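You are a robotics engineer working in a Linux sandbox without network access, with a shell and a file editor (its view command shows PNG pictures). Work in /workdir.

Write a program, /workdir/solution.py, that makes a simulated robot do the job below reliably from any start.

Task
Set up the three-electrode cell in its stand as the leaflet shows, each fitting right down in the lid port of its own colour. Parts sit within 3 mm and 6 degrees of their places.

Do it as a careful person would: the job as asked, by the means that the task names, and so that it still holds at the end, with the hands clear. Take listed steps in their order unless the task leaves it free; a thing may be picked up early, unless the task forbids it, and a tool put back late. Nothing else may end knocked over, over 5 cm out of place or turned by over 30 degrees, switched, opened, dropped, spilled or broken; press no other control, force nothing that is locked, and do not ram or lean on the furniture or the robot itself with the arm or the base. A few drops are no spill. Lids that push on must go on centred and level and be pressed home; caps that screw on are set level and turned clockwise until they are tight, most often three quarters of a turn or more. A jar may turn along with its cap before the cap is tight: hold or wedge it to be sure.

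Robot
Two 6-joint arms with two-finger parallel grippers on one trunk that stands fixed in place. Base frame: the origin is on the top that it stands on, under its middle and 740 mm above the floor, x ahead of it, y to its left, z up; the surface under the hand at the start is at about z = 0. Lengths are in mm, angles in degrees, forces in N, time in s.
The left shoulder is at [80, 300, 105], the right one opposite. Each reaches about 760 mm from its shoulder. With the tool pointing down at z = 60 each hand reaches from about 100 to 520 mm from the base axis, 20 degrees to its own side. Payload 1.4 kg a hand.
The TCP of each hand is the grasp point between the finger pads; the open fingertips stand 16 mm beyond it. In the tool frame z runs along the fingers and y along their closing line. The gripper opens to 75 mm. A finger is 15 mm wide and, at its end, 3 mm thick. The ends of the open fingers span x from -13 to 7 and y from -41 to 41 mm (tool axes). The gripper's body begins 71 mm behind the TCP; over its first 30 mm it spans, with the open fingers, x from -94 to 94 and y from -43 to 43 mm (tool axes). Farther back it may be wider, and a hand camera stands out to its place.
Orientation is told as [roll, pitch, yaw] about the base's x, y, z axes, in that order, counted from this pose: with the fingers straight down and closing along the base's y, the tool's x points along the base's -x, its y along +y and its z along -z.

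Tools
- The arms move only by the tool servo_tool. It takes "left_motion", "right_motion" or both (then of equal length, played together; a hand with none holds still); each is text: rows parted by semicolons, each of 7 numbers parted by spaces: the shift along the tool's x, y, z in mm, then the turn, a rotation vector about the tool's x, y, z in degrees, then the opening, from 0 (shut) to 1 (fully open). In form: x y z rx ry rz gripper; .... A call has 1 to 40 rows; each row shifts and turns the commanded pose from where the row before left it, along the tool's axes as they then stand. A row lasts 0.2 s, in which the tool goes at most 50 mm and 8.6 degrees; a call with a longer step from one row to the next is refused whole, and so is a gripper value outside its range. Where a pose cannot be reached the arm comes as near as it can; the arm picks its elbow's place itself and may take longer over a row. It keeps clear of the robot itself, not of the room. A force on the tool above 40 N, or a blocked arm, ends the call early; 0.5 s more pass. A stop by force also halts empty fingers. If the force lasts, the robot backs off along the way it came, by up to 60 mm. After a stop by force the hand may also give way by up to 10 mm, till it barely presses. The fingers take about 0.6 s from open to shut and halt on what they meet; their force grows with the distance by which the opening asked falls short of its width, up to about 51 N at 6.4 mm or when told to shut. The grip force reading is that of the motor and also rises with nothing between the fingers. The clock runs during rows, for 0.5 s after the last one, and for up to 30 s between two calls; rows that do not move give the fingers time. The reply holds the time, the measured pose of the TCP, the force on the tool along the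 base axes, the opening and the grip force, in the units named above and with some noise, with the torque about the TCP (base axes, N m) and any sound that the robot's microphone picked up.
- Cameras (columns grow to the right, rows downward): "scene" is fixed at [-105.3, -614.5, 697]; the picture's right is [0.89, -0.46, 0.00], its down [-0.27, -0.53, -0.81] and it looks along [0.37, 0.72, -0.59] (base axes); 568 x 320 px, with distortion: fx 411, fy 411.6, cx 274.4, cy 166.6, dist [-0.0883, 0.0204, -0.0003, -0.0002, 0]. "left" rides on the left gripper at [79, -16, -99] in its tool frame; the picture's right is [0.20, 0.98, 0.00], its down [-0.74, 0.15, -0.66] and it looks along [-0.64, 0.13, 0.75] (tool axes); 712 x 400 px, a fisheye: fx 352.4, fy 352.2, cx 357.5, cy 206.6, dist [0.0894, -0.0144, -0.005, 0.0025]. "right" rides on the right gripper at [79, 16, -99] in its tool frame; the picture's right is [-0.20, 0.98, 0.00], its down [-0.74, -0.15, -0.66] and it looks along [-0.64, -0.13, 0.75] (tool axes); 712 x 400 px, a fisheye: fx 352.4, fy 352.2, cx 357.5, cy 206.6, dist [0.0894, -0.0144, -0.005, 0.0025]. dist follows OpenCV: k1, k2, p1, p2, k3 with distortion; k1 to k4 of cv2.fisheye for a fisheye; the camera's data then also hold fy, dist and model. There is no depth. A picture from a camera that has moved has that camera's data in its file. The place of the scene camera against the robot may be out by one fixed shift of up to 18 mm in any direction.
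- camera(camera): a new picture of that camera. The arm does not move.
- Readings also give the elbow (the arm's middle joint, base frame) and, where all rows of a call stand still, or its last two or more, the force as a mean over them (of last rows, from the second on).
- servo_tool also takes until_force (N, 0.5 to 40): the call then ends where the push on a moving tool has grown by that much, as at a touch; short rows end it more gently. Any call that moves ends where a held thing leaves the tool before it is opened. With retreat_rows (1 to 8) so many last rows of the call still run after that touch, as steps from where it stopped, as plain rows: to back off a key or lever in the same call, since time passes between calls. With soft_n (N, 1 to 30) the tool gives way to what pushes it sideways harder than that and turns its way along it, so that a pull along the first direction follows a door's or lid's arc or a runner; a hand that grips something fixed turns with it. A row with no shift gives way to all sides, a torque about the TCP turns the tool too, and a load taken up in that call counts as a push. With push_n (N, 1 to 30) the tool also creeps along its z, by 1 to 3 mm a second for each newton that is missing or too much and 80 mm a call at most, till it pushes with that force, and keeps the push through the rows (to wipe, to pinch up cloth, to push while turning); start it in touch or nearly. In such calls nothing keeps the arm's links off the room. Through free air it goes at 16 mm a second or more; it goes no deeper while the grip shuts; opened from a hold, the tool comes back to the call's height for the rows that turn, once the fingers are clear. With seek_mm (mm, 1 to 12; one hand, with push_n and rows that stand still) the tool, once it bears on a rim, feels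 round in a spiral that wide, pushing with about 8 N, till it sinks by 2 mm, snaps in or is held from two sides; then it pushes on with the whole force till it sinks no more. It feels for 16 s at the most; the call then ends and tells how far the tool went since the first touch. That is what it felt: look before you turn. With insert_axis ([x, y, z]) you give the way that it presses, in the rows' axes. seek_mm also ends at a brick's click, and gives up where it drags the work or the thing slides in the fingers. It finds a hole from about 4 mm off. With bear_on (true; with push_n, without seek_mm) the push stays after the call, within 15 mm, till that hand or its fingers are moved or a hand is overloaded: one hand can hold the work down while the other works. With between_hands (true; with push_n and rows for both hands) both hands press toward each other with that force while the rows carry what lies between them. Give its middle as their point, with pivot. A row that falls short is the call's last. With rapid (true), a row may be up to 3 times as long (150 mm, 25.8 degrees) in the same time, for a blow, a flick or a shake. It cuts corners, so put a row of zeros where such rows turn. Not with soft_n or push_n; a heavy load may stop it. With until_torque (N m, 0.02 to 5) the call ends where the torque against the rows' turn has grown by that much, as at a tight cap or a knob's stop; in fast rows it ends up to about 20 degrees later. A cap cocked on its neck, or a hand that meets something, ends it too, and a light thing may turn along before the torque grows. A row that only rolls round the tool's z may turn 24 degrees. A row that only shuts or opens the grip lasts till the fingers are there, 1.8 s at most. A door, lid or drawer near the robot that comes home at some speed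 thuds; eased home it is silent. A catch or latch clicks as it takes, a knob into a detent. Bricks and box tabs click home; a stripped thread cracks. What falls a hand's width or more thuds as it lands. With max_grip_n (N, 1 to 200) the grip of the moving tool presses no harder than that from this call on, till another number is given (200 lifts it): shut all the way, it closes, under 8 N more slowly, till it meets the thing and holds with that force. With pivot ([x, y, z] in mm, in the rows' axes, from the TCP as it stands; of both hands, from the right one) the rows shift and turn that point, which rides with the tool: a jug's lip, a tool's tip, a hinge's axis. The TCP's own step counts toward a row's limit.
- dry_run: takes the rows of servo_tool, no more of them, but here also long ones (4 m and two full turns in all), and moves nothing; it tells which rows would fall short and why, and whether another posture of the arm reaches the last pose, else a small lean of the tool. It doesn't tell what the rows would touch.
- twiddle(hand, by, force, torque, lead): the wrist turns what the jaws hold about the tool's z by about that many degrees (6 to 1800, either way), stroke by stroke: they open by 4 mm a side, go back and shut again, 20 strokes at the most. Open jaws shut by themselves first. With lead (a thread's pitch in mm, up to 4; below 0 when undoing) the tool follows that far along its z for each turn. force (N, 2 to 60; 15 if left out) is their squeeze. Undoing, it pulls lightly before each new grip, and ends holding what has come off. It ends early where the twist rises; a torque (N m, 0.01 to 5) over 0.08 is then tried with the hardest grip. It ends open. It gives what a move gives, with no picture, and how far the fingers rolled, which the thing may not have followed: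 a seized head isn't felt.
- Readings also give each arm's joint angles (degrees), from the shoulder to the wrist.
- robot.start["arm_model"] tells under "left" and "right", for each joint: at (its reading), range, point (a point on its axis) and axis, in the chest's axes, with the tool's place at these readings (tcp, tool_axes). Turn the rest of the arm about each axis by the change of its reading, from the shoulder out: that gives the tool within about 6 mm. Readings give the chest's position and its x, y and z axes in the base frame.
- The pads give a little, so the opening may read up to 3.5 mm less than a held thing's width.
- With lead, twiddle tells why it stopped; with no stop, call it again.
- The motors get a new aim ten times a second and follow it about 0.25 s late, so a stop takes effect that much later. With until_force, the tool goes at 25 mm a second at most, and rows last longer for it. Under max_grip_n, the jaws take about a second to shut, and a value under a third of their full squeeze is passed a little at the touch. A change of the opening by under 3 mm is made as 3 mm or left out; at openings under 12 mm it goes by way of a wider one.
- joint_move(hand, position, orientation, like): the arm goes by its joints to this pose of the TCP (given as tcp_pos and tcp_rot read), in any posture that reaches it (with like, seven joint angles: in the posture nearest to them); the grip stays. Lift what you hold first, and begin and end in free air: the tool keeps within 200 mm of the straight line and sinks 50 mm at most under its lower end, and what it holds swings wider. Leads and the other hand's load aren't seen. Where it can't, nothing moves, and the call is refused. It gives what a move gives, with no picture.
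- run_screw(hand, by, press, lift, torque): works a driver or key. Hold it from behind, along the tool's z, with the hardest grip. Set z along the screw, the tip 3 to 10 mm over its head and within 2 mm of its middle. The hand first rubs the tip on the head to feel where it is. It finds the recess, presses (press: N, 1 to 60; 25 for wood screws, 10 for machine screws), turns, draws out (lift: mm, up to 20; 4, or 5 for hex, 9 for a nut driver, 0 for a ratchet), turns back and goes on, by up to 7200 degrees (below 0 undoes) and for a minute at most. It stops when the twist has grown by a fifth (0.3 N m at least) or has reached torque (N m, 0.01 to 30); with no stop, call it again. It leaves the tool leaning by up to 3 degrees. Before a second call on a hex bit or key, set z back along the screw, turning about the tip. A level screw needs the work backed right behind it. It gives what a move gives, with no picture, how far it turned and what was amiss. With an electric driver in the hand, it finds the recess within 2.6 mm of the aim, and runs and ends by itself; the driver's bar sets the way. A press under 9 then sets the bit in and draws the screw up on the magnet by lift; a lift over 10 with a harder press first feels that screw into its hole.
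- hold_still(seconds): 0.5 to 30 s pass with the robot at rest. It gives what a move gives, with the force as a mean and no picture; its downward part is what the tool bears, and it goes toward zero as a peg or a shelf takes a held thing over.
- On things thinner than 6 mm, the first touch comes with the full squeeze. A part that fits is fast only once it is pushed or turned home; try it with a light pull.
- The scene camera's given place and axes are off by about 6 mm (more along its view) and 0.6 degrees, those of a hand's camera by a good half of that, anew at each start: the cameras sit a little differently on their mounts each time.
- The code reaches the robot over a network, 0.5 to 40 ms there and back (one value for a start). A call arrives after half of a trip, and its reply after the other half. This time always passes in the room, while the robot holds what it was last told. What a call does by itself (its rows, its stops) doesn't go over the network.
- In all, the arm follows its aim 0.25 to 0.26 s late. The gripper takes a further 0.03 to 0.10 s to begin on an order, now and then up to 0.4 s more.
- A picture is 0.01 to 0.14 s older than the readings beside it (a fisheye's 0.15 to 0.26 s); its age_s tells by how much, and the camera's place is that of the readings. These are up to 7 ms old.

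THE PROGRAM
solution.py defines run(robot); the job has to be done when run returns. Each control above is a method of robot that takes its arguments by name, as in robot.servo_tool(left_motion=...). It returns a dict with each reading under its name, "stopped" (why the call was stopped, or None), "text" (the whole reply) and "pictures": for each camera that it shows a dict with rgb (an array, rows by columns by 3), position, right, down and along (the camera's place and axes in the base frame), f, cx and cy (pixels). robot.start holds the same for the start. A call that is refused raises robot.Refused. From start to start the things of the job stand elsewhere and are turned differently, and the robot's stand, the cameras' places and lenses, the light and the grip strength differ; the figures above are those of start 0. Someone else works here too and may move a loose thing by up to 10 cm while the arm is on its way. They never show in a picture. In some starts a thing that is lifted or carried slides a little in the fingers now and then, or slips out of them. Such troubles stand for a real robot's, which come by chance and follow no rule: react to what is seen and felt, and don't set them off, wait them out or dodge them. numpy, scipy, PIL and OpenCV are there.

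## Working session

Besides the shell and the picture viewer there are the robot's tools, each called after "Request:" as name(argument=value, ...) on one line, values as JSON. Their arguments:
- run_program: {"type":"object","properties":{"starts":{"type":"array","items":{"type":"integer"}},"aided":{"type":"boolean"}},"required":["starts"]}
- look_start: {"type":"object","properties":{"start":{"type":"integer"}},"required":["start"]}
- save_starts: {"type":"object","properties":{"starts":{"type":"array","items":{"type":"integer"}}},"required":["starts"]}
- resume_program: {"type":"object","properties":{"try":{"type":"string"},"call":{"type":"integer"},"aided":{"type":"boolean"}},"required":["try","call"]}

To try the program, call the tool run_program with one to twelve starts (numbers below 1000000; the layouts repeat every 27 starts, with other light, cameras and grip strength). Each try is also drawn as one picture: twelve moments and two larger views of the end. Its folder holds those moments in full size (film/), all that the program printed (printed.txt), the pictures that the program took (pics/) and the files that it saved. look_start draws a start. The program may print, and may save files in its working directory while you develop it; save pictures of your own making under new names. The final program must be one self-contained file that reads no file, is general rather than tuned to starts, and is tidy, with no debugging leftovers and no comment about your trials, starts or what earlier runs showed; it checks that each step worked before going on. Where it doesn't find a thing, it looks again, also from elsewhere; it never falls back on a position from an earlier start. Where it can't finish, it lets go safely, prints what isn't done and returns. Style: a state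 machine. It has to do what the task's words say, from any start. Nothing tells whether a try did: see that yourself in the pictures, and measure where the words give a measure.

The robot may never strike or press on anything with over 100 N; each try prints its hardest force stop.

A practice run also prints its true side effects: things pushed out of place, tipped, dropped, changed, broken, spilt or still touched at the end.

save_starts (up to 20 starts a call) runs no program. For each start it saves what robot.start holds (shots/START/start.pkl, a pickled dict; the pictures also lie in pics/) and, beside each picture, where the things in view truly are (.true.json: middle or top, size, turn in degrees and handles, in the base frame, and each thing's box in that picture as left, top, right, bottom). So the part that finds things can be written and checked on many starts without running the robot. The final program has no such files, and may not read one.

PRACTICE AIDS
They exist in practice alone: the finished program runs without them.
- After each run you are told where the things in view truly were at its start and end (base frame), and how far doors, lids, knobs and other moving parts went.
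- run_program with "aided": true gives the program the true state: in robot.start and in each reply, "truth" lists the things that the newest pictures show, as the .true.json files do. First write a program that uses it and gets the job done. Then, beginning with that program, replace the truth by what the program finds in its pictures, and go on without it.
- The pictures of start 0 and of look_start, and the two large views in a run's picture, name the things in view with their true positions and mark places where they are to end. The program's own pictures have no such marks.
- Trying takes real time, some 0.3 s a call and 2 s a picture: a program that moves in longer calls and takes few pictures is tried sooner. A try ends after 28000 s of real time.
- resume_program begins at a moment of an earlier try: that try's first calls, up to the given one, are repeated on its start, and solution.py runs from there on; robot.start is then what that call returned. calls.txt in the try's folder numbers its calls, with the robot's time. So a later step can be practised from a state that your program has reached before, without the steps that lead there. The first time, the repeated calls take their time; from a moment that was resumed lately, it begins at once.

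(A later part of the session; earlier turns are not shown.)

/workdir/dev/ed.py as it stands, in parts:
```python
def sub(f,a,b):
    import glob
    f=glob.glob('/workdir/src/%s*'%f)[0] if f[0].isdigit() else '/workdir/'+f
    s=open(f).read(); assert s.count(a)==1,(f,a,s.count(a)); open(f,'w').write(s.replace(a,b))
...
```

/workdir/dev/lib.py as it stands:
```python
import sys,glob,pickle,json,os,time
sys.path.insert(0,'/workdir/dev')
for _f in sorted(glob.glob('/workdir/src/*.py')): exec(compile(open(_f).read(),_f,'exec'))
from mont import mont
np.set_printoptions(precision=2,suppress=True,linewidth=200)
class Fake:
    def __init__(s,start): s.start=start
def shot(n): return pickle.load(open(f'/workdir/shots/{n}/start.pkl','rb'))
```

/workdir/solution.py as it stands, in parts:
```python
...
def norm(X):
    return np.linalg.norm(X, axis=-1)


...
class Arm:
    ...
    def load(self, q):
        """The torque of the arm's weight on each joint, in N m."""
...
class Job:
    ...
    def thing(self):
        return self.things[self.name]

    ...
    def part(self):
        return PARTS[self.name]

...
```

```bash
cd /workdir; cat src/70_plan.py; cat dev/build.py; cat dev/off.py; cat dev/ed.py; ls dev runs
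```

```text
# ---------------------------------------------------------------- choosing grips and viewpoints

class Part:
    """How a part is handled: what it goes into, where, and how deep; its grips, best first, each as a height on its
    axis and that point's x and z in the tool frame; its width there, the jaws' openings for taking it and for letting
    go, their force, and the tilt of the hand that suits it."""

    def __init__(self, parent, seat, depth, grips, width, openings, force, tilt):
        self.parent, self.seat, self.depth, self.grips = parent, shift(seat), depth, grips
        self.width, self.openings, self.force, self.tilt = width, openings, force, tilt


PARTS = dict(cell=Part("stand", (0, 0, 15.2), 19.8, [(46, -1, 0)], 57, (OPEN, OPEN), 25, 22),
             lid=Part("cell", (0, 0, 59.9), 9.4, [(14.5, -1, 10)], 59, (OPEN, OPEN), 35, 20),
             black=Part("lid", (*PORTS["black"], LID_TOP), SHAFT["black"], [(10, 1, 11)], 12, (26, 22), 40, 20),
             **{name: Part("lid", (*PORTS[name], LID_TOP), SHAFT[name],
                           [(HEAD_TOP[name] - 9, -1, 10), (HEAD_TOP[name] - 7, 4, 13)], 12, (26, 19), 40, 20)
                for name in list(PORTS)[1:]})


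def stand_off(name):
    """How far the open hand must rise from its grip to be well clear of the part."""
    return SHAPES[name].blocks[-1][-1] - PARTS[name].grips[0][0] + 38


def tip_of(name):
    """The middle of the end of a part that goes in first, in the part's frame."""
    return np.array([0, 0, -SHAFT.get(name, 0)], float)


def balls_of(name):
    if name in PORTS:
        top = HEAD_TOP[name]
        return np.array([(0, 0, z, 3) for z in np.arange(3 - SHAFT[name], top + 6, 6)] + [(0, 0, z, 6) for z in (6, top - 6)], float)
    _, _, _, r, top = SHAPES[name].blocks[0]
    points = np.vstack([circle(r - 6, z, 10) for z in np.linspace(6, top - 6, 3 if top > 30 else 2)])
    return np.c_[points, np.full(len(points), 6)]


class Planner:
    """Works out free postures and ways from the model."""

    def __init__(self, robot, model, eyes):
        self.robot, self.model, self.eyes, self.things = robot, model, eyes, model.things
        self.areas, self.tried = [], []

    def open_up(self, a, b):
        """Lets the hands go low between two places."""
        (x, y), way = (a[:2] + b[:2]) / 2, b[:2] - a[:2]
        self.areas = [(x, y, np.arctan2(way[1], way[0]), norm(way) / 2, 0, 190, 999)]

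    def body(self, arm, width=None, load=None):
        """The balls that ride with an arm's tool, with those of the thing it holds or of a load (name, pose)."""
        balls = [arm.hand_balls(arm.width if width is None else width)]
        held = [(n, inv(arm.hand()) @ self.model.pose(self.things[n])) for n in self.model.children(arm)]
        for name, M in held if load is None else load:
            b = balls_of(name)
            balls.append(np.c_[apply(M, b[:, :3]), b[:, 3]])
        return np.vstack(balls)

    def room(self, arm, body=None, others=None, but=None, floor=None):
        """The room around an arm, with the other arm in the given postures, without the thing but, and with the
        things of the floor apart."""
        blocks = self.model.blocks([t for t in self.things.values() if t is not but and t not in (floor or [])])
        if self.things["leaflet"].local is None:
            blocks.append((740, 0, 0, 300, 900, 0, 300))
        balls = [np.c_[arm.other.balls(arm.other.true_frames(q), self.body(arm.other))]
                 for q in ([arm.other.q] if others is None else others)]
        return Room(arm, blocks, np.vstack([np.zeros((0, 4))] + balls), self.body(arm) if body is None else body,
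                    self.areas, floor and self.model.blocks(filter(None, floor)))

    def rate(self, arm, name, hands, in_hand, under, opening):
        """How good each of the hand's poses is for taking a part out of its place or putting it there, and how far
        above it the part is clear."""
        part, thing = PARTS[name], self.things[name]
        rises = max(part.depth + RUN_UP + 8, stand_off(name)) + np.arange(0, 100, 20)
        poses = shift(np.outer(np.r_[0, rises[0] / 2, rises], UP)) @ hands[:, None]
        merit, rise = np.full(len(hands), -np.inf), np.zeros(len(hands))
        ok = arm.spare(arm.ik(poses[:, :3])).min(1) > -3
        q = arm.solve(poses[ok])
        spare = np.minimum.accumulate(arm.spare(q), 1)[:, 2:]
        ok[ok], q, spare = spare[:, 0] > 2, q[spare[:, 0] > 2], spare[spare[:, 0] > 2]
        if ok.any():
            empty = self.room(arm, self.body(arm, opening, []), [], thing, [under])
            laden = self.room(arm, self.body(arm, part.width, [(name, in_hand)]), [], thing)
            clear = np.where(spare > 2, laden.clearance(q[:, 2:].reshape(-1, 6)).reshape(len(q), -1), -99)
            top = np.arange(len(q)), np.argmax(np.minimum(clear, 22), 1)
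            gap = np.minimum(empty.clearance(q[:, 0]), np.minimum.accumulate(clear, 1)[top] + 3)
            ease = 0.3 * np.minimum(spare[top], 12) - np.abs(q[:, 0, 4:]) @ [0.04, 0.02] / RAD
            ease -= 0.02 * np.maximum(norm(hands[ok, :3, 3] - arm.base) - 420, 0)
            if under is thing.parent:
                points = apply(hands[ok] @ in_hand, circle(part.width / 2, part.grips[0][0] - 4, 4)).reshape(-1, 3)
                eyes = np.repeat((hands[ok] @ arm.mount)[:, :3, 3] + stand_off(name) * UP, 4, 0)
                ease -= 12 * (1 - self.eyes.unhidden(eyes, points, thing).reshape(-1, 4).mean(1))
            merit[ok] = np.where(gap > 1.5, 1.5 * np.minimum(gap, 10) + 0.6 * np.minimum(clear[top], 22) + ease, -np.inf)
            rise[ok] = rises[top[1]]
        return merit, rise

    def grip(self, name, seat, under):
        """For taking a part to a seat: the best arm, the part's pose in its hand, the height of the grip, and how far
        to lift it; or None."""
        part, thing, best = PARTS[name], self.things[name], (-np.inf,)
        W, yaws = self.model.pose(thing), turn(2, np.arange(0, 360, 8) * RAD)
        options = [(0.15 * abs(tilt - part.tilt) + 4 * k, tilt, *grip)
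                   for tilt in range(-4, 61, 8) for k, grip in enumerate(part.grips)]
        for cost, tilt, height, x, z in sorted(options):
            for arm in self.model.arms:
                if best[0] > 58 - cost:
                    break
                holds = shift([x, 0, z]) @ inv(yaws @ hand_pose([0, 0, height], 0, tilt * RAD))
                put, _ = self.rate(arm, name, seat @ inv(holds), holds[0], under, part.openings[1])
                if put.max() + 32 - cost > best[0]:
                    take, rise = self.rate(arm, name, W @ inv(holds), holds[0], thing.parent, part.openings[0])
                    merit = take + (put if name == "lid" and under else put.max()) - cost
                    merit -= sum(4 * (norm(unsmall(inv(hold) @ holds)[:, 3:]) < 20 * RAD) for hold in self.tried)
                    k = np.argmax(merit)
                    best = max(best, (merit[k], arm, holds[k], height, rise[k]), key=lambda option: option[0])
        return best[1:] or None

    def free_spot(self, name, seat):
        """A bare place on the table near a part's seat that is handy both for the seat's arm and for the part's."""
        thing = self.things[name]
        here = self.model.pose(thing)[:3, 3]
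        spots = seat[:3, 3] * [1, 1, 0] + RNG.uniform([-260, -260, 0], [260, 260, 0], (300, 3))
        merit = np.minimum(block_gaps(self.model.blocks(set(self.things.values()) - {thing}), spots), 110)
        merit -= 0.1 * norm(spots - seat[:3, 3]) + np.maximum(190 - norm(spots), 0) + np.maximum(spots[:, 0] - 400, 0)
        for place in seat[:3, 3], here:
            arm = min(self.model.arms, key=lambda a: norm(a.base - place))
            merit -= np.maximum(np.abs(norm(spots - arm.base) - 300) - 80, 0)
        return upright(*spots[np.argmax(merit)], yaw_of(seat))

    def setting(self, arm, name, seat, under):
        """The best way to turn a held part over its seat, or None, and from how far above to come."""
        angles = np.arange(-180, 180, 4) if name != "lid" or under is None else np.zeros(1)
        yaws = turn(2, angles * RAD)
        hold = inv(arm.hand()) @ self.model.pose(self.things[name])
        merit, rise = self.rate(arm, name, seat @ yaws @ inv(hold), hold, under, PARTS[name].openings[1])
        merit -= 0.08 * np.abs(angles) * (name == "lid")
        return yaws[np.argmax(merit)] if np.isfinite(merit.max()) else None, rise[np.argmax(merit)]

    def viewpoints(self, arm, room, targets, distance, elevation):
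        """Random free postures in which the camera is aimed near one of the targets, with the camera's poses."""
        n = 6000
        target = targets[RNG.integers(0, len(targets), n)]
        away = target - arm.base
        eye = (shift(target) @ turn(2, np.arctan2(away[:, 1], away[:, 0]) + RNG.normal(0, 55 * RAD, n))
               @ turn(1, (90 + RNG.uniform(*elevation, n)) * RAD) @ shift(np.outer(-RNG.uniform(*distance, n), UP))
               @ turn(2, (90 + RNG.uniform(-130, 130, n)) * RAD)
               @ turn(0, RNG.uniform(-22, 22, n) * RAD) @ turn(1, RNG.uniform(-38, 38, n) * RAD))
        hands = eye @ inv(arm.lens_seat())
        q = arm.solve(hands[arm.spare(arm.ik(hands)) > 0][:900])
        q = q[arm.spare(q) > 4]
        q = q[room.clearance(q) > 28]
        return q, arm.hand(q) @ arm.lens_seat()

    def lens(self, arm):
        return Lens(self.robot.start["pictures"][arm.side], arm)

    def overviews(self, arm, weights):
        """Postures for looking over the table, best first, with how much of the weighted places each one shows."""
        spots = self.eyes.spots
        targets = spots[RNG.choice(len(spots), 200, p=weights / weights.sum())]
        q, eyes = self.viewpoints(arm, self.room(arm), targets, (260, 480), (35, 85))
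        worth = self.lens(arm).shows(eyes, spots, 35, 520) @ weights / (1 + effort(q - arm.q) / 6)
        return [(worth[k], q[k]) for k in np.argsort(-worth)[:5]]

    def closeups(self, arm, postures, points, spread, but):
        """Postures, best first, that show the points against a plain ground and past the other arm, which will be in
        the given postures, and do most to pin down a place that has the covariance spread."""
        q, eyes = self.viewpoints(arm, self.room(arm, others=postures), points.mean(0)[None], (130, 400), (15, 50))
        shown = self.lens(arm).shows(eyes, points, 20, 480).all(1)
        q, eyes = q[shown], eyes[shown, :3, 3]
        sight = points[0] - eyes
        across = np.eye(3) - unit(sight)[:, :, None] * unit(sight)[:, None]
        after = np.linalg.inv(np.linalg.inv(spread) + across / (0.0013 * norm(sight)[:, None, None]) ** 2)
        cost = np.sqrt(after[:, 0, 0] + after[:, 1, 1]) + 0.0015 * norm(sight) + 0.08 * effort(q - arm.q)
        eyes, points = np.repeat(eyes, len(points), 0), np.tile(points, (len(q), 1))
        hidden = arm.other.hides(postures[1], points, eyes) | ~self.eyes.unhidden(eyes, points, but)
        behind = points[:, None] + unit(points - eyes)[:, None] * np.arange(40, 600, 20)[:, None]
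        clutter = self.model.blocks([thing for thing in self.things.values() if thing.root().name != "stand"])
        busy = ((block_gaps(clutter, behind) < 8) & (behind[..., 2] > 0)).any(1) | (behind[:, -1, 2] > 0)
        return q[np.argsort(cost + (3 * hidden + 1.5 * busy).reshape(len(q), -1).mean(1))[:5]] if len(q) else q
import sys,glob,re
def source(dev):
    s=''.join(open(f).read() for f in sorted(glob.glob('/workdir/src/*.py')))
    if dev: return s+open('/workdir/dev/x_log.py').read()
    s=''.join(l for l in s.splitlines(True) if '#DEV' not in l)
    return re.sub(r'\n{4,}','\n\n\n',s)
if __name__=='__main__':
    a=sys.argv[1:]
    s=source(a[:1]!=['final'])
    if len(a)>1: s=s.replace('RESUME = None','RESUME = %r'%((a[0],int(a[1]),*a[2:]),))
    open('/workdir/solution.py','w').write(s)
from replay import *
exec(open('/workdir/dev/x_log.py').read())
class Done(BaseException): pass
class Offline:
    class Refused(Exception): pass
    def __init__(s, name, call, stop=10**9):
        s.start,(base,s.log),s.snaps=pickle.load(open((glob.glob('/workdir/runs/%s/log.pkl'%name) or glob.glob('/workdir/runs/%s*/log.pkl'%name))[0],'rb')); s.k=call-base; s.base=base; s.stop=stop
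    def __getattr__(s,name):
        def call(**kw):
            if s.k+s.base>=s.stop or s.k>=len(s.log): raise Done
            n,k,r=s.log[s.k]; s.k+=1
            if n!=name: print('mismatch',s.k+s.base,n,name); raise Done
            return r
        return call
def job_at(name,call,stop=None):
    """job as it was after call `stop` (just before the next call), replayed from the last snapshot at or before `call`"""
    r=Offline(name,0); c,state,data=[s for s in r.snaps if s[0]<=call][-1]
    r.k=c-r.base; r.stop=call if stop is None else stop
    tap=Tap(r); tap.base=c; tap.job,state=thaw(data,tap); globals()['note']=lambda *w: stop and print(r.k+r.base,*w)
    try: tap.job.run(getattr(tap.job,state))
    except Done: pass
    return tap.job,r
def show(name,calls,names=None,s=3,size=(500,400),out='/tmp/m.png',cols=3):
    """fits of the pictures taken at these calls"""
    ims=[];labs=[]
    for c in calls:
        j,r=job_at(name,c-1); r.stop=c; side=r.log[r.k][1]['camera']; arm=[a for a in j.arms if a.side==side][0]
        fits=[]; old=Eyes.fit
        def fit(self,view,thing,M,spread):
            f=old(self,view,thing,M,spread); fits.append((view,thing,f)); return f
        Eyes.fit=fit; seen=j.eyes.look(arm); Eyes.fit=old
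        v=View(r.log[r.k-1][2]['pictures'][side],arm); im=draw(v,np.eye(4),np.zeros((0,10)),s=s)
        print(c,side[0],' | '.join('%s %.2f n%d sh%.2f su%.0f'%(t.name[:3],f.support,f.count,f.share,f.surprise) for _,t,f in fits if f.count>5))
        for n,f in {t.name:f for _,t,f in fits}.items():
            if hasattr(f,'good'): draw(v,f.M,f.E,f.good,s,im)
        t=j.things[names or j.name]; M=inv(j.model.eye(arm))@j.model.pose(t)
        ims.append(crop(v,im,M,[0,0,0 if t.name in PORTS else 15],*size,s)); labs.append(str(c)+side[0])
    mont(ims,out,cols,1,labs); return j
def sub(f,a,b):
    import glob
    f=glob.glob('/workdir/src/%s*'%f)[0] if f[0].isdigit() else '/workdir/'+f
    s=open(f).read(); assert s.count(a)==1,(f,a,s.count(a)); open(f,'w').write(s.replace(a,b))
def between(f,a,b,new):
    import glob
    f=glob.glob('/workdir/src/%s*'%f)[0] if f[0].isdigit() else '/workdir/'+f
    s=open(f).read(); assert s.count(a)==1,(f,a,s.count(a)); i=s.index(a); j=s.index(b,i+1) if b else len(s); open(f,'w').write(s[:i]+new+s[j:])
dev:
an1.py
ana.py
base0.py
build.py
cal.py
cal2.py
cam.py
e1.py
ed.py
edge.py
fing.py
fing2.py
geo.py
geo2.py
kin.py
lib.py
m2.py
m3.py
model.py
mont.py
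off.py
plantest.py
plantest2.py
plot.py
raw.py
refine.py
replay.py
replay2.py
slid.py
summ.py
t1.py
t10.py
t11.py
t12.py
t13.py
t14.py
t15.py
t16.py
t17.py
t18.py
t19.py
t2.py
t3.py
t4.py
t5.py
t6.py
t7.py
t8.py
t9.py
tab.py
tr.py
tr2.py
tr3.py
tr4.py
tr5.py
tr6.py
tr7.py
v1.py
v2.py
v3.py
v4.py
v4x.py
v5.py
v6.py
x_collect.py
x_fric.py
x_lag.py
x_log.py

runs:
002_start1
004_start0
005_start0
006_start0
007_start0
008_start15
008_start18
008_start2
009_start13
009_start18
009_start2
009_start20
010_start18
010_start20
011_start20
012_start20
013_start0
014_start0
015_start0
016_start16
016_start18
016_start2
016_start20
017_start103
017_start105
017_start108
017_start112
017_start117
017_start125
018_start1001
018_start1006
018_start1010
018_start1012
018_start1019
018_start1023
019_start1012
020_start1006
020_start2000
020_start2001
020_start2002
020_start2003
020_start2004
021_start1006
021_start2000
021_start2001
021_start2002
021_start2003
021_start2004
022_start1006
022_start2004
022_start2005
022_start2006
022_start2007
022_start2008
022_start2009
022_start2010
```

```bash
cd /workdir; cat dev/x_log.py; cat dev/replay.py; grep -n -- "^[0-9 ]*--" runs/022_start2005/notes.txt | head -80; ls runs/022_start2005
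```

```text
import pickle, time, traceback, io, builtins
RESUME = None
np.set_printoptions(suppress=True)
TRUE = {'cell stand':'stand','cell lid':'lid','glass cell':'cell','electrode holder':'rack','port stopper':'black','gas tube':'yellow','counter electrode':'red','reference electrode':'blue','working electrode':'green'}
class Tap:
    def __init__(s, robot):
        s.robot, s.start, s.log, s.truth, s.base, s.spent, s.Refused = robot, robot.start, [], {}, 0, {}, robot.Refused
    def __getattr__(s, name):
        def call(**kw):
            t = time.time(); r = getattr(s.robot, name)(**kw); s.spent[name] = s.spent.get(name, 0) + time.time() - t; s.log.append((name, kw, r)); n = s.base + len(s.log)
            if r.get('stopped'): print('   STOP', n, r['stopped'])
            for w in ('left the', 'slip', 'thud', 'click', 'crack', 'sound', 'hear', 'out of reach'):
                if w in r.get('text', ''): print('   TEXT', n, [l for l in r['text'].split('\n') if w in l]); break
            for t in r.get('truth') or []:
                o = s.truth.get(t['name']); s.truth[t['name']] = t
                if o and t['name'] in TRUE and TRUE[t['name']] != s.job.name and norm(np.subtract(o['centre'], t['centre'])) > 1.8: print('   TRUTH moved', n, t['name'], o['centre'], t['centre'], t['tilt'])
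                if TRUE.get(t['name'], 0) == s.job.name and s.job.thing.parent is s.job.arm:
                    a = s.job.arm; H = shift(r[a.side + '_tcp_pos']) if name != 'camera' else None
                    if H is not None:
                        H[:3, :3] = Rotation.from_euler('xyz', r[a.side + '_tcp_rot'], degrees=True).as_matrix() * [-1, 1, -1]; H = a.hand(a.ik(H))
                    note('      truth', t['centre'], t['yaw'], t['tilt'], 'inhand', apply(inv(a.hand() if H is None else H), [t['centre']])[0].round(1))
            return r
        return call
def freeze(job, state):
    class P(pickle.Pickler):
        def persistent_id(s, o):
            if isinstance(o, Tap): return 'tap'
            if o is job.eyes.album and len(o) >= 10: return 'album'
            if isinstance(o, type) and globals().get(o.__name__) is o: return 'cls:' + o.__name__
            if isinstance(o, Shape): return 'shape:' + [k for k, v in SHAPES.items() if v is o][0]
    f = io.BytesIO(); P(f).dump((job, state, RNG.bit_generator.state)); return f.getvalue()
def thaw(data, tap):
    class U(pickle.Unpickler):
        def persistent_load(s, k): return tap if k == 'tap' else [None] * 10 if k == 'album' else globals()[k[4:]] if k[:4] == 'cls:' else SHAPES[k[6:]]
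    job, state, RNG.bit_generator.state = U(io.BytesIO(data)).load()
    for arm in job.arms: arm.error = job.model.x[arm.slot]
    return job, state
def run(robot, resume=None):
    tap = Tap(robot); t0 = time.time(); log = []; snaps = []; resume = resume or RESUME
    def note(*w):
        log.append(' '.join(map(str, (tap.base + len(tap.log),) + w)))
        if w[0] == '--': snaps.append((tap.base + len(tap.log), w[1], freeze(tap.job, w[1])))
    globals()['note'] = note; globals()['print'] = lambda *w: (note(*w), builtins.print(*w))[0]
    look = Eyes.look
    def spy(self, arm):
        seen = look(self, arm); note('   look', arm.side[0], ' '.join(n[:3] + '-+'[int(v)] for n, v in seen.items())); return seen
    Eyes.look = spy
    oldfit = Eyes.fit
    def spyfit(self, view, thing, M, spread):
        f = oldfit(self, view, thing, M, spread)
        if isinstance(thing.parent, Arm) and f.count > 5: note('      fit', thing.name, '%.2f n%d su%.0f' % (f.support, f.count, f.surprise), (unsmall(inv(M) @ f.M) / UNITS).round(1))
        return f
    Eyes.fit = spyfit
    try:
        if resume:
            tap.start, _, old = pickle.load(open('/workdir/runs/%s/log.pkl' % resume[0], 'rb'))
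            tap.base, _, data = [s for s in old if s[0] == resume[1]][0]
            tap.job, state = thaw(data, tap); tap.job.run(getattr(tap.job, resume[2] if len(resume) > 2 else state))
        else:
            tap.job = Job(tap); tap.job.run(tap.job.survey)
    except Exception:
        print(traceback.format_exc()[-900:])
    Eyes.look, Eyes.fit = look, oldfit
    print('todo', tap.job.todo, 'calls', len(tap.log), 'pics', sum(c[0] == 'camera' for c in tap.log), 'real %.0f cpu %.0f' % (time.time() - t0, time.process_time()), 'MB %d' % (__import__('resource').getrusage(0).ru_maxrss / 1e3), {k[:3]: round(v) for k, v in tap.spent.items()})
    if type(robot).__name__ != 'Offline':
        open('notes.txt', 'w').write('\n'.join(log) + '\n'); pickle.dump((tap.start, (tap.base, tap.log), snaps), open('log.pkl', 'wb'))
    else: robot.notes = log
    return tap.job
from lib import *
NAMES={'cell stand':'stand','cell lid':'lid','glass cell':'cell','electrode holder':'rack','port stopper':'black','gas tube':'yellow','counter electrode':'red','reference electrode':'blue','working electrode':'green'}
def tpose(t): return upright(t['centre'][0],t['centre'][1],0,t['yaw']*RAD)
sig=lambda *s:np.diag((np.array(s)*UNITS)**2)
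def draw(v,M,E,good=None,s=2,im=None):
    if im is None: im=cv2.resize(v.rgb.clip(0,255).astype(np.uint8)[:,:,::-1],None,fx=s,fy=s,interpolation=cv2.INTER_CUBIC)
    for k,p in enumerate(v.lens.pixel(apply(M,E[:,:3]))): cv2.circle(im,tuple(((p*s+(s-1)/2)*16).astype(int)),14,(0,255,0) if good is not None and good[k] else (255,0,255),-1,cv2.LINE_AA,4)
    return im
def crop(v,im,M,c,w,h,s):
    return cv2.getRectSubPix(im,(w,h),tuple((v.lens.pixel(apply(M,[c]))[0]*s).astype(float)))[::-1,::-1].copy()
def replay(run,stop=999,verbose=False,skip=lambda k,e:False):
    start,log,T1=pickle.load(open(f'/workdir/runs/{run}/log.pkl','rb'))
    A={s:Arm(Fake(start),s) for s in ('left','right')}; m=Model(list(A.values())); obs=[]
    T={NAMES[t['name']]:t for t in start['truth'] if t['name'] in NAMES}; T={**{NAMES[n]:t for n,t in T1.items() if n in NAMES},**T}
    for n in ('stand','lid','cell','rack'): m.put(m.things[n],None,tpose(T[n]),sig(.5,.5,.1,.03,.03,.5))
    for n in SLOTS: m.put(m.things[n],m.things['rack'],shift([SLOTS[n],0,78]),sig(.4,.4,.2,.5,.5,.1))
    for s,a in A.items():
        v=View(start['pictures'][s],a,True); pr=lambda x:inv(a.lens_seat(x[...,a.slot])); F=Fit(v,fingers_shape(a.width),*m.expect(pr)); m.update(pr,F.M,F.information,F.pull)
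    for k,e in enumerate(log[:stop]):
        a=A[e['side']]; a.read(e['reply'])
        if skip(k,e): continue
        m.age(); v=View(e['pic'],a); line=''
        for n,t in m.things.items():
            if n in ('rack','leaflet'): continue
            pr=lambda x:inv(m.eye(a,x))@m.pose(t,x); M,S=m.expect(pr)
            if not v.usable(v.lens.pixel(M[:3,3]+M[:3,2]*20)) and n!='rack': continue
            C=m.eye(a)
            def sight(X,C=C,t=t):
                h=np.zeros(len(X),bool)
                for o in m.things.values():
                    if o is not t and not o.lost: B=inv(m.pose(o))@C; h|=o.shape.hides(apply(B,X),B[:3,3],0 if t.parent is o else 0.5)
                return ~h
            F=Fit(v,t.shape,M,S+sig(.3,.3,.3,.1,.1,.1),sight)
            if F.count<20: continue
            line+=' %s %.2f/%d/%.0f'%(n,F.support,F.count,F.surprise)
            if F.support>NEED.get(n,2) and F.surprise<40: m.update(pr,F.M,F.information,F.pull)
            obs.append(dict(k=k,n=n,v=v,M=m.expect(pr)[0],S=m.expect(pr)[1],F=F,sight=sight,tag=e['tag']))
        v.slopes={}
        if verbose: print(k,e['side'][0],line)
    return m,A,obs
NEED=dict(stand=0.55,lid=0.45,rack=0.45)
if __name__=='__main__':
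    m,A,obs=replay(sys.argv[1],int(sys.argv[2]),True,lambda k,e:e['reply'][e['side']+'_joint angles'][1]<-62)
    for a in A.values(): print(a.error/ERROR_UNITS)
1:0 -- survey None
6:10 -- choose None
8:10 -- approach cell
11:14 -- grasp cell
14:16 -- lift cell
16:17 -- carry cell
25:21 -- align cell
41:27 -- enter cell
50:30 -- lower cell
57:32 -- release cell
59:34 -- check cell
63:36 -- choose cell
70:43 -- approach lid
73:47 -- grasp lid
76:49 -- lift lid
78:50 -- carry lid
87:54 -- align lid
103:60 -- enter lid
111:63 -- lower lid
118:65 -- release lid
120:67 -- check lid
124:69 -- choose lid
126:69 -- approach black
128:71 -- grasp black
132:75 -- lift black
134:76 -- carry black
143:80 -- align black
159:86 -- enter black
167:89 -- lower black
175:91 -- release black
177:93 -- check black
181:95 -- choose black
183:95 -- approach yellow
186:99 -- grasp yellow
189:101 -- lift yellow
191:102 -- carry yellow
200:106 -- align yellow
216:112 -- enter yellow
224:115 -- lower yellow
233:118 -- release yellow
235:120 -- check yellow
239:122 -- choose yellow
241:122 -- approach red
243:124 -- grasp red
246:126 -- lift red
248:127 -- carry red
257:131 -- align red
273:137 -- enter red
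281:140 -- lower red
290:143 -- release red
292:145 -- check red
296:147 -- choose red
298:147 -- approach blue
300:149 -- grasp blue
303:151 -- lift blue
305:152 -- carry blue
315:157 -- align blue
333:164 -- enter blue
341:167 -- lower blue
350:170 -- release blue
352:172 -- check blue
356:174 -- choose blue
358:174 -- approach green
360:176 -- grasp green
363:178 -- lift green
365:179 -- carry green
374:183 -- align green
395:192 -- enter green
403:195 -- lower green
412:198 -- release green
414:200 -- check green
418:202 -- choose green
419:202 -- inspect green
428:204 -- finish green
calls.txt
film
film.png
log.pkl
notes.txt
pics
printed.txt
solution.py
```

```bash
cd /workdir; python3 - <<'E'
import sys; sys.path.insert(0,'dev')
from ed import *
sub('dev/x_log.py',"RESUME = None\n","RESUME = None\nDROPS = None\n")
sub('dev/x_log.py',"""            t = time.time(); r = getattr(s.robot, name)(**kw);""","""            t = time.time(); r = s.inject(name, kw) or getattr(s.robot, name)(**kw);""")
sub('dev/x_log.py',"""    def __getattr__(s, name):
        def call""","""        s.drops, s.state = [], None
        if DROPS and type(robot).__name__ != 'Offline':
            s.drops = list(DROPS[int(abs(robot.start['left_tcp_pos'][0] * 10) + abs(robot.start['right_tcp_pos'][2] * 10) + 0.5) % len(DROPS)])
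    def inject(s, name, kw):
        if name != 'servo_tool' or not s.drops or (s.job.name, s.state) != s.drops[0][:2] or s.job.thing.parent is not s.job.arm: return
        key = s.job.arm.side + '_motion'
        if key not in kw: return
        rows = kw[key].split('; '); k = max(1, int(len(rows) * s.drops[0][2])); w = (s.job.part.width + 7) / 75
        s.robot.servo_tool(**{key: '; '.join(rows[:k])})
        s.robot.servo_tool(**{key: '; '.join(['0 0 0 0 0 0 %.3f' % w] * 5)})
        r = dict(s.robot.servo_tool(**{key: '; '.join(['0 0 0 0 0 0 0'] * 3)})); r['stopped'] = 'test: let go'
        print('   LET GO', s.drops.pop(0), r[s.job.arm.side + '_tcp_pos']); return r
    def __getattr__(s, name):
        def call""")
sub('dev/x_log.py',"if w[0] == '--': snaps","if w[0] == '--': tap.state = w[1]; snaps")
sub('dev/build.py',"    open('/workdir/solution.py'","    import os\n    if os.environ.get('DROPS'): s=s.replace('DROPS = None','DROPS = '+os.environ['DROPS'])\n    open('/workdir/solution.py'")
E
python3 - <<'E'
import pickle,glob
for r in sorted(glob.glob('/workdir/runs/022*/log.pkl')):
    s=pickle.load(open(r,'rb'))[0]
    print(r, int(abs(s['left_tcp_pos'][0] * 10) + abs(s['right_tcp_pos'][2] * 10) + 0.5)%8)
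E
```

```text
/workdir/runs/022_start1006/log.pkl 7
/workdir/runs/022_start2004/log.pkl 7
/workdir/runs/022_start2005/log.pkl 6
/workdir/runs/022_start2006/log.pkl 7
/workdir/runs/022_start2007/log.pkl 3
/workdir/runs/022_start2008/log.pkl 7
/workdir/runs/022_start2009/log.pkl 0
/workdir/runs/022_start2010/log.pkl 2
```

```bash
cd /workdir; python3 - <<'E'
import sys; sys.path.insert(0,'dev')
from ed import *
sub('dev/x_log.py',"list(DROPS[int(abs(robot.start['left_tcp_pos'][0] * 10) + abs(robot.start['right_tcp_pos'][2] * 10) + 0.5) % len(DROPS)])","list(min(DROPS, key=lambda d: norm(np.subtract(d[0], robot.start['left_tcp_pos'] + robot.start['right_tcp_pos'])))[1])")
sub('dev/build.py',"'DROPS = '+os.environ['DROPS'])","'DROPS = %r'%[(key(n),d) for n,d in eval(os.environ['DROPS']).items()])")
sub('dev/build.py',"def source(dev):","""def key(n):
    import pickle
    f=glob.glob('/workdir/shots/%d/start.pkl'%n)
    s=pickle.load(open(f[0],'rb')) if f else pickle.load(open(sorted(glob.glob('/workdir/runs/*_start%d/log.pkl'%n))[-1],'rb'))[0]
    return [float(v) for v in list(s['left_tcp_pos'])+list(s['right_tcp_pos'])]
def source(dev):""")
import pickle
for r in ('021_start2004','022_start2004'):
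    s=pickle.load(open('/workdir/runs/%s/log.pkl'%r,'rb'))[0]; print(s['left_tcp_pos'],s['right_tcp_pos'])
E
DROPS="{2004:[('cell','lift',0.5)],2005:[('cell','carry',0.5)],2006:[('lid','carry',0.5)],2007:[('black','lift',0.9)],2008:[('black','carry',0.5)],2009:[('yellow','carry',0.5)],2010:[('yellow','lift',0.9)],2003:[('red','carry',0.6)]}" python3 dev/build.py; grep -n "^DROPS" solution.py | cut -c1-300; python3 -m py_compile solution.py
```

```text
[397.4, 294.0, 114.9] [397.8, -294.5, 122.5]
[397.4, 294.0, 114.9] [397.8, -294.5, 122.5]
1936:DROPS = [([397.4, 294.0, 114.9, 397.8, -294.5, 122.5], [('cell', 'lift', 0.5)]), ([397.7, 295.2, 114.2, 186.6, -629.6, 117.3], [('cell', 'carry', 0.5)]), ([398.0, 294.8, 115.1, 398.7, -294.8, 121.9], [('lid', 'carry', 0.5)]), ([397.6, 294.9, 113.9, 397.9, -294.6, 121.9], [('black', 'lift', 0.9)
```

Request:
run_program(starts=[2003,2004,2005,2006,2007,2008,2009,2010], aided=true)

```text
start 2003: the program ran to its end; ended at 305 s after 140 calls; force stops 0; side effects: none; picture: runs/023_start2003/film.png
truly, at the start (base frame, mm): cell stand middle [263.0, -325.0, 18.0], turned 22.0 degrees; glass cell middle [367.0, -134.0, 35.0], turned 5.0 degrees; counter electrode middle [272.0, -497.0, 73.0], turned -111.0 degrees; reference electrode middle [230.0, -609.0, 80.0], turned -111.0 degrees; working electrode middle [258.0, -534.0, 87.0], turned -111.0 degrees; leaflet middle [573.0, -243.0, 133.0], turned -79.0 degrees; box of nitrile gloves middle [660.0, 200.0, 33.0], turned -86.0 degrees; electrode holder middle [244.0, -572.0, 39.0], turned -111.0 degrees
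truly, at the end (base frame, mm): cell stand middle [263.0, -325.0, 18.0], turned 22.0 degrees; glass cell middle [263.0, -324.0, 50.0], turned -20.0 degrees; cell lid middle [263.0, -325.0, 85.0], turned 22.0 degrees; port stopper middle [270.0, -341.0, 94.0], turned -4.0 degrees; gas tube middle [257.0, -308.0, 83.0], turned -104.0 degrees; counter electrode middle [248.0, -439.0, 5.0], turned 153.0 degrees; reference electrode middle [230.0, -609.0, 80.0], turned -111.0 degrees; working electrode middle [258.0, -534.0, 87.0], turned -111.0 degrees; electrode holder middle [244.0, -572.0, 39.0], turned -111.0 degrees; leaflet middle [573.0, -243.0, 133.0], turned -79.0 degrees
   LET GO ('red', 'carry', 0.6) [253.9, -345.7, 249.5]
   STOP 134 test: let go
Setback: the right arm stopped short (test: let go).
   TEXT 136 ['right hand out of reach, approached as far as the arm can: row 8 (row 8: joint 4 at its end (1 is at the shoulder); short by 7.0 mm and 0.0 degrees)']
Setback: the right arm stopped short (out of reach).
Traceback (most recent call last):
  File "solution.py", line 2006, in run
    tap.job = Job(tap); tap.job.run(tap.job.survey)
                        ~~~~~~~~~~~^^^^^^^^^^^^^^^^
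  File "solution.py", line 1484, in run
    state = state()
  File "solution.py", line 1700, in choose
    self.search({"stand", self.thing.root().name})
    ~~~~~~~~~~~^^^^^^^^^^^^^^^^^^^^^^^^^^^^^^^^^^^
  File "solution.py", line 1573, in search
    weights = sum(self.eyes.unseen[name] for name in missing or ["stand"])
  File "solution.py", line 1573, in <genexpr>
    weights = sum(self.eyes.unseen[name] for name in missing or ["stand"])
                  ~~~~~~~~~~~~~~~~^^^^^^
KeyError: 'red'

todo ['red', 'blue', 'green'] calls 138 pics 52 real 526 cpu 54 MB 589 {'ser': 369, 'cam': 96}

start 2004: the program ran to its end; ended at 975 s after 420 calls; force stops 0; side effects: none; picture: runs/023_start2004/film.png
truly, at the start (base frame, mm): cell stand middle [303.0, -306.0, 18.0], turned 170.0 degrees; glass cell middle [159.0, -112.0, 35.0], turned -131.0 degrees; cell lid middle [333.0, -32.0, 10.0], turned 141.0 degrees; port stopper middle [242.0, -563.0, 77.0], turned -128.0 degrees; gas tube middle [193.0, -626.0, 66.0], turned -128.0 degrees; counter electrode middle [292.0, -500.0, 73.0], turned -128.0 degrees; reference electrode middle [217.0, -594.0, 80.0], turned -128.0 degrees; working electrode middle [267.0, -531.0, 87.0], turned -128.0 degrees; leaflet middle [533.0, -415.0, 133.0], turned -99.0 degrees; box of nitrile gloves middle [660.0, 200.0, 33.0], turned -86.0 degrees; electrode holder middle [242.0, -563.0, 39.0], turned -128.0 degrees
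truly, at the end (base frame, mm): cell stand middle [303.0, -306.0, 18.0], turned 170.0 degrees; glass cell middle [304.0, -306.0, 50.0], turned 170.0 degrees; cell lid middle [303.0, -307.0, 85.0], turned 170.0 degrees; port stopper middle [306.0, -289.0, 94.0], turned 10.0 degrees; gas tube middle [300.0, -324.0, 83.0], turned -105.0 degrees; counter electrode middle [321.0, -310.0, 90.0], turned -24.0 degrees; reference electrode middle [286.0, -303.0, 97.0], turned -62.0 degrees; working electrode middle [304.0, -307.0, 104.0], turned -89.0 degrees; electrode holder middle [242.0, -563.0, 39.0], turned -128.0 degrees; leaflet middle [533.0, -415.0, 133.0], turned -99.0 degrees
   LET GO ('cell', 'lift', 0.5) [211.5, -115.1, 85.0]
   STOP 23 test: let go
Setback: the right arm stopped short (test: let go).
Setback: the cell did not go in.
Setback: the cell did not go in.
Setback: the cell did not go in.
Setback: the lid did not go in.
Setback: the yellow did not go in.
The cell is set up.
todo [] calls 418 pics 126 real 1805 cpu 124 MB 700 {'ser': 1440, 'cam': 239}

start 2005: the program ran to its end; ended at 913 s after 328 calls; force stops 1, the hardest at 41 N; side effects: none; picture: runs/023_start2005/film.png
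truly, at the start (base frame, mm): cell stand middle [248.0, -237.0, 18.0], turned 152.0 degrees; glass cell middle [204.0, -101.0, 35.0], turned -117.0 degrees; cell lid middle [490.0, -58.0, 10.0], turned 36.0 degrees; port stopper middle [263.0, -487.0, 77.0], turned -122.0 degrees; gas tube middle [220.0, -555.0, 66.0], turned -122.0 degrees; counter electrode middle [306.0, -420.0, 73.0], turned -122.0 degrees; reference electrode middle [241.0, -521.0, 80.0], turned -122.0 degrees; working electrode middle [284.0, -454.0, 87.0], turned -122.0 degrees; electrode holder middle [263.0, -487.0, 39.0], turned -122.0 degrees; box of nitrile gloves middle [660.0, 200.0, 33.0], turned -86.0 degrees
truly, at the end (base frame, mm): cell stand middle [249.0, -237.0, 18.0], turned 152.0 degrees; glass cell middle [261.0, -95.0, 28.0], turned 134.0 degrees; cell lid middle [490.0, -58.0, 10.0], turned 36.0 degrees; port stopper middle [263.0, -487.0, 77.0], turned -122.0 degrees; gas tube middle [220.0, -555.0, 66.0], turned -122.0 degrees; counter electrode middle [306.0, -420.0, 73.0], turned -122.0 degrees; reference electrode middle [241.0, -521.0, 80.0], turned -122.0 degrees; working electrode middle [284.0, -454.0, 87.0], turned -122.0 degrees; electrode holder middle [263.0, -487.0, 39.0], turned -122.0 degrees; leaflet middle [558.0, -369.0, 133.0], turned -84.0 degrees
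   LET GO ('cell', 'carry', 0.5) [241.0, -194.4, 117.6]
   STOP 18 test: let go
Setback: the right arm stopped short (test: let go).
Setback: the cell did not go in.
Setback: the cell did not go in.
Setback: the cell did not go in.
   STOP 125 stopped in row 12 (right hand): the force on the tool passed its limit at 41 N (the readings are from after the stop); the commanded pose is now the measured one
Setback: the right arm stopped short (stopped in row 12 (right hand): the force on the tool passed its limit at 41 N (the readings are from after the stop); the commanded pose is now the measured one).
Setback: the cell is not where it was.
Setback: the cell is not to be found.
Setback: the cell is not to be found.
Setback: the cell is not to be found.
Setback: the cell is not to be found.
Setback: the cell is not to be found.
Setback: the cell is not to be found.
Not done: cell, lid, black, yellow, red, blue, green.
todo ['cell', 'lid', 'black', 'yellow', 'red', 'blue', 'green'] calls 326 pics 130 real 1523 cpu 193 MB 663 {'ser': 1078, 'cam': 249}

start 2006: the program ran to its end; ended at 121 s after 53 calls; force stops 0; side effects: none; picture: runs/023_start2006/film.png
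truly, at the start (base frame, mm): cell stand middle [253.0, -212.0, 18.0], turned 144.0 degrees; glass cell middle [413.0, -270.0, 35.0], turned -48.0 degrees; cell lid middle [170.0, -62.0, 10.0], turned -178.0 degrees; port stopper middle [181.0, -468.0, 77.0], turned -91.0 degrees; gas tube middle [180.0, -548.0, 66.0], turned -91.0 degrees; counter electrode middle [182.0, -388.0, 73.0], turned -91.0 degrees; reference electrode middle [181.0, -508.0, 80.0], turned -91.0 degrees; working electrode middle [182.0, -428.0, 87.0], turned -91.0 degrees; leaflet middle [587.0, -379.0, 133.0], turned -93.0 degrees; box of nitrile gloves middle [660.0, 200.0, 33.0], turned -86.0 degrees; electrode holder middle [181.0, -468.0, 39.0], turned -91.0 degrees
truly, at the end (base frame, mm): cell stand middle [253.0, -212.0, 18.0], turned 144.0 degrees; glass cell middle [253.0, -212.0, 50.0], turned -29.0 degrees; cell lid middle [245.0, -109.0, 18.0], turned -127.0 degrees; port stopper middle [181.0, -468.0, 77.0], turned -91.0 degrees; gas tube middle [180.0, -548.0, 66.0], turned -91.0 degrees; counter electrode middle [182.0, -388.0, 73.0], turned -91.0 degrees; reference electrode middle [181.0, -508.0, 80.0], turned -91.0 degrees; working electrode middle [182.0, -428.0, 87.0], turned -91.0 degrees; electrode holder middle [181.0, -468.0, 39.0], turned -91.0 degrees; leaflet middle [587.0, -379.0, 133.0], turned -93.0 degrees
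   LET GO ('lid', 'carry', 0.5) [245.1, -162.8, 149.2]
   STOP 45 test: let go
Setback: the right arm stopped short (test: let go).
Not done: lid, black, yellow, red, blue, green.
todo ['lid', 'black', 'yellow', 'red', 'blue', 'green'] calls 51 pics 19 real 202 cpu 20 MB 579 {'ser': 142, 'cam': 38}

start 2007: the program ran to its end; ended at 185 s after 78 calls; force stops 0; side effects: none; picture: runs/023_start2007/film.png
truly, at the start (base frame, mm): cell stand middle [236.0, 209.0, 18.0], turned -27.0 degrees; glass cell middle [171.0, 343.0, 35.0], turned 77.0 degrees; cell lid middle [195.0, 533.0, 10.0], turned 35.0 degrees; port stopper middle [186.0, -30.0, 77.0], turned -59.0 degrees; gas tube middle [227.0, -98.0, 66.0], turned -59.0 degrees; counter electrode middle [144.0, 38.0, 73.0], turned -59.0 degrees; reference electrode middle [206.0, -64.0, 80.0], turned -59.0 degrees; working electrode middle [165.0, 4.0, 87.0], turned -59.0 degrees; cap middle [660.0, -260.0, 129.0], turned -80.0 degrees; leaflet middle [601.0, 108.0, 133.0], turned -110.0 degrees; lab bottle middle [660.0, -260.0, 68.0], turned -80.0 degrees; conical flask middle [660.0, -380.0, 73.0], turned -90.0 degrees; electrode holder middle [186.0, -30.0, 39.0], turned -59.0 degrees
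truly, at the end (base frame, mm): cell stand middle [236.0, 209.0, 18.0], turned -27.0 degrees; glass cell middle [236.0, 209.0, 50.0], turned -21.0 degrees; cell lid middle [235.0, 209.0, 85.0], turned -27.0 degrees; port stopper middle [186.0, -30.0, 77.0], turned -59.0 degrees; gas tube middle [227.0, -98.0, 66.0], turned -59.0 degrees; counter electrode middle [144.0, 38.0, 73.0], turned -59.0 degrees; reference electrode middle [206.0, -64.0, 80.0], turned -59.0 degrees; working electrode middle [165.0, 4.0, 87.0], turned -59.0 degrees; electrode holder middle [186.0, -30.0, 39.0], turned -59.0 degrees; cap middle [660.0, -260.0, 129.0], turned -80.0 degrees
   LET GO ('black', 'lift', 0.9) [182.2, -26.7, 165.2]
   STOP 70 test: let go
Setback: the left arm stopped short (test: let go).
Not done: black, yellow, red, blue, green.
todo ['black', 'yellow', 'red', 'blue', 'green'] calls 76 pics 30 real 325 cpu 38 MB 609 {'ser': 222, 'cam': 62}

start 2008: the program ran to its end; ended at 214 s after 85 calls; force stops 0; side effects: none; picture: runs/023_start2008/film.png
truly, at the start (base frame, mm): cell stand middle [298.0, -299.0, 18.0], turned 19.0 degrees; glass cell middle [177.0, -153.0, 35.0], turned -120.0 degrees; cell lid middle [266.0, -27.0, 10.0], turned -1.0 degrees; port stopper middle [245.0, -514.0, 77.0], turned -69.0 degrees; gas tube middle [273.0, -589.0, 66.0], turned -69.0 degrees; counter electrode middle [216.0, -439.0, 73.0], turned -69.0 degrees; reference electrode middle [259.0, -552.0, 80.0], turned -69.0 degrees; working electrode middle [231.0, -477.0, 87.0], turned -69.0 degrees; leaflet middle [572.0, -410.0, 133.0], turned -71.0 degrees; electrode holder middle [245.0, -514.0, 39.0], turned -69.0 degrees; box of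 nitrile gloves middle [660.0, 200.0, 33.0], turned -86.0 degrees
truly, at the end (base frame, mm): cell stand middle [298.0, -299.0, 18.0], turned 19.0 degrees; glass cell middle [298.0, -300.0, 50.0], turned -145.0 degrees; cell lid middle [299.0, -300.0, 85.0], turned 19.0 degrees; port stopper middle [302.0, -435.0, 16.0], turned -41.0 degrees; gas tube middle [273.0, -589.0, 66.0], turned -69.0 degrees; counter electrode middle [216.0, -439.0, 73.0], turned -69.0 degrees; reference electrode middle [259.0, -552.0, 80.0], turned -69.0 degrees; working electrode middle [231.0, -477.0, 87.0], turned -69.0 degrees; electrode holder middle [245.0, -514.0, 39.0], turned -69.0 degrees; leaflet middle [572.0, -410.0, 133.0], turned -71.0 degrees
   LET GO ('black', 'carry', 0.5) [302.3, -431.2, 161.4]
   STOP 77 test: let go
Setback: the right arm stopped short (test: let go).
Not done: black, yellow, red, blue, green.
todo ['black', 'yellow', 'red', 'blue', 'green'] calls 83 pics 31 real 346 cpu 46 MB 619 {'ser': 224, 'cam': 66}

start 2009: the program ran to its end; ended at 358 s after 148 calls; force stops 0; side effects: none; picture: runs/023_start2009/film.png
truly, at the start (base frame, mm): cell stand middle [371.0, -222.0, 18.0], turned 97.0 degrees; glass cell middle [224.0, -214.0, 35.0], turned -133.0 degrees; cell lid middle [197.0, -14.0, 10.0], turned -136.0 degrees; port stopper middle [263.0, -505.0, 77.0], turned -100.0 degrees; gas tube middle [250.0, -584.0, 66.0], turned -100.0 degrees; counter electrode middle [277.0, -427.0, 73.0], turned -100.0 degrees; reference electrode middle [256.0, -545.0, 80.0], turned -100.0 degrees; working electrode middle [270.0, -466.0, 87.0], turned -100.0 degrees; electrode holder middle [263.0, -505.0, 39.0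], turned -100.0 degrees; box of nitrile gloves middle [660.0, 200.0, 33.0], turned -86.0 degrees
truly, at the end (base frame, mm): cell stand middle [371.0, -222.0, 18.0], turned 97.0 degrees; glass cell middle [371.0, -222.0, 50.0], turned -45.0 degrees; cell lid middle [371.0, -222.0, 85.0], turned 97.0 degrees; port stopper middle [388.0, -220.0, 94.0], turned 22.0 degrees; gas tube middle [356.0, -461.0, 5.0], turned -11.0 degrees; counter electrode middle [277.0, -427.0, 73.0], turned -100.0 degrees; reference electrode middle [256.0, -545.0, 80.0], turned -100.0 degrees; working electrode middle [270.0, -466.0, 87.0], turned -100.0 degrees; electrode holder middle [263.0, -505.0, 39.0], turned -100.0 degrees; leaflet middle [613.0, -222.0, 133.0], turned -98.0 degrees
   TEXT 15 ["right hand out of reach, approached as far as the arm can: row 8 (row 8: the arm would meet the robot's body; short by 3.0 mm and 1.0 degrees)"]
Setback: the right arm stopped short (out of reach).
   LET GO ('yellow', 'carry', 0.5) [358.8, -404.8, 202.1]
   STOP 140 test: let go
Setback: the right arm stopped short (test: let go).
Not done: yellow, red, blue, green.
todo ['yellow', 'red', 'blue', 'green'] calls 146 pics 45 real 550 cpu 57 MB 559 {'ser': 397, 'cam': 87}

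start 2010: the program ran to its end; ended at 276 s after 116 calls; force stops 0; side effects: none; picture: runs/023_start2010/film.png
truly, at the start (base frame, mm): cell stand middle [284.0, -316.0, 18.0], turned 19.0 degrees; glass cell middle [280.0, -172.0, 35.0], turned 152.0 degrees; cell lid middle [178.0, -59.0, 10.0], turned -80.0 degrees; port stopper middle [292.0, -552.0, 77.0], turned -73.0 degrees; gas tube middle [315.0, -628.0, 66.0], turned -73.0 degrees; counter electrode middle [269.0, -475.0, 73.0], turned -73.0 degrees; reference electrode middle [304.0, -590.0, 80.0], turned -73.0 degrees; working electrode middle [281.0, -514.0, 87.0], turned -75.0 degrees; electrode holder middle [292.0, -552.0, 39.0], turned -73.0 degrees; box of nitrile gloves middle [660.0, 200.0, 33.0], turned -86.0 degrees
truly, at the end (base frame, mm): cell stand middle [284.0, -316.0, 18.0], turned 19.0 degrees; glass cell middle [284.0, -316.0, 50.0], turned 117.0 degrees; cell lid middle [284.0, -315.0, 85.0], turned 18.0 degrees; port stopper middle [289.0, -332.0, 94.0], turned -1.0 degrees; gas tube middle [315.0, -628.0, 66.0], turned -73.0 degrees; counter electrode middle [269.0, -475.0, 73.0], turned -73.0 degrees; reference electrode middle [304.0, -590.0, 80.0], turned -73.0 degrees; working electrode middle [281.0, -513.0, 87.0], turned -75.0 degrees; electrode holder middle [292.0, -552.0, 39.0], turned -73.0 degrees; leaflet middle [592.0, -392.0, 133.0], turned -100.0 degrees
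   LET GO ('yellow', 'lift', 0.9) [320.5, -607.0, 195.3]
   STOP 108 test: let go
Setback: the right arm stopped short (test: let go).
Not done: yellow, red, blue, green.
todo ['yellow', 'red', 'blue', 'green'] calls 114 pics 44 real 477 cpu 58 MB 562 {'ser': 326, 'cam': 84}
```

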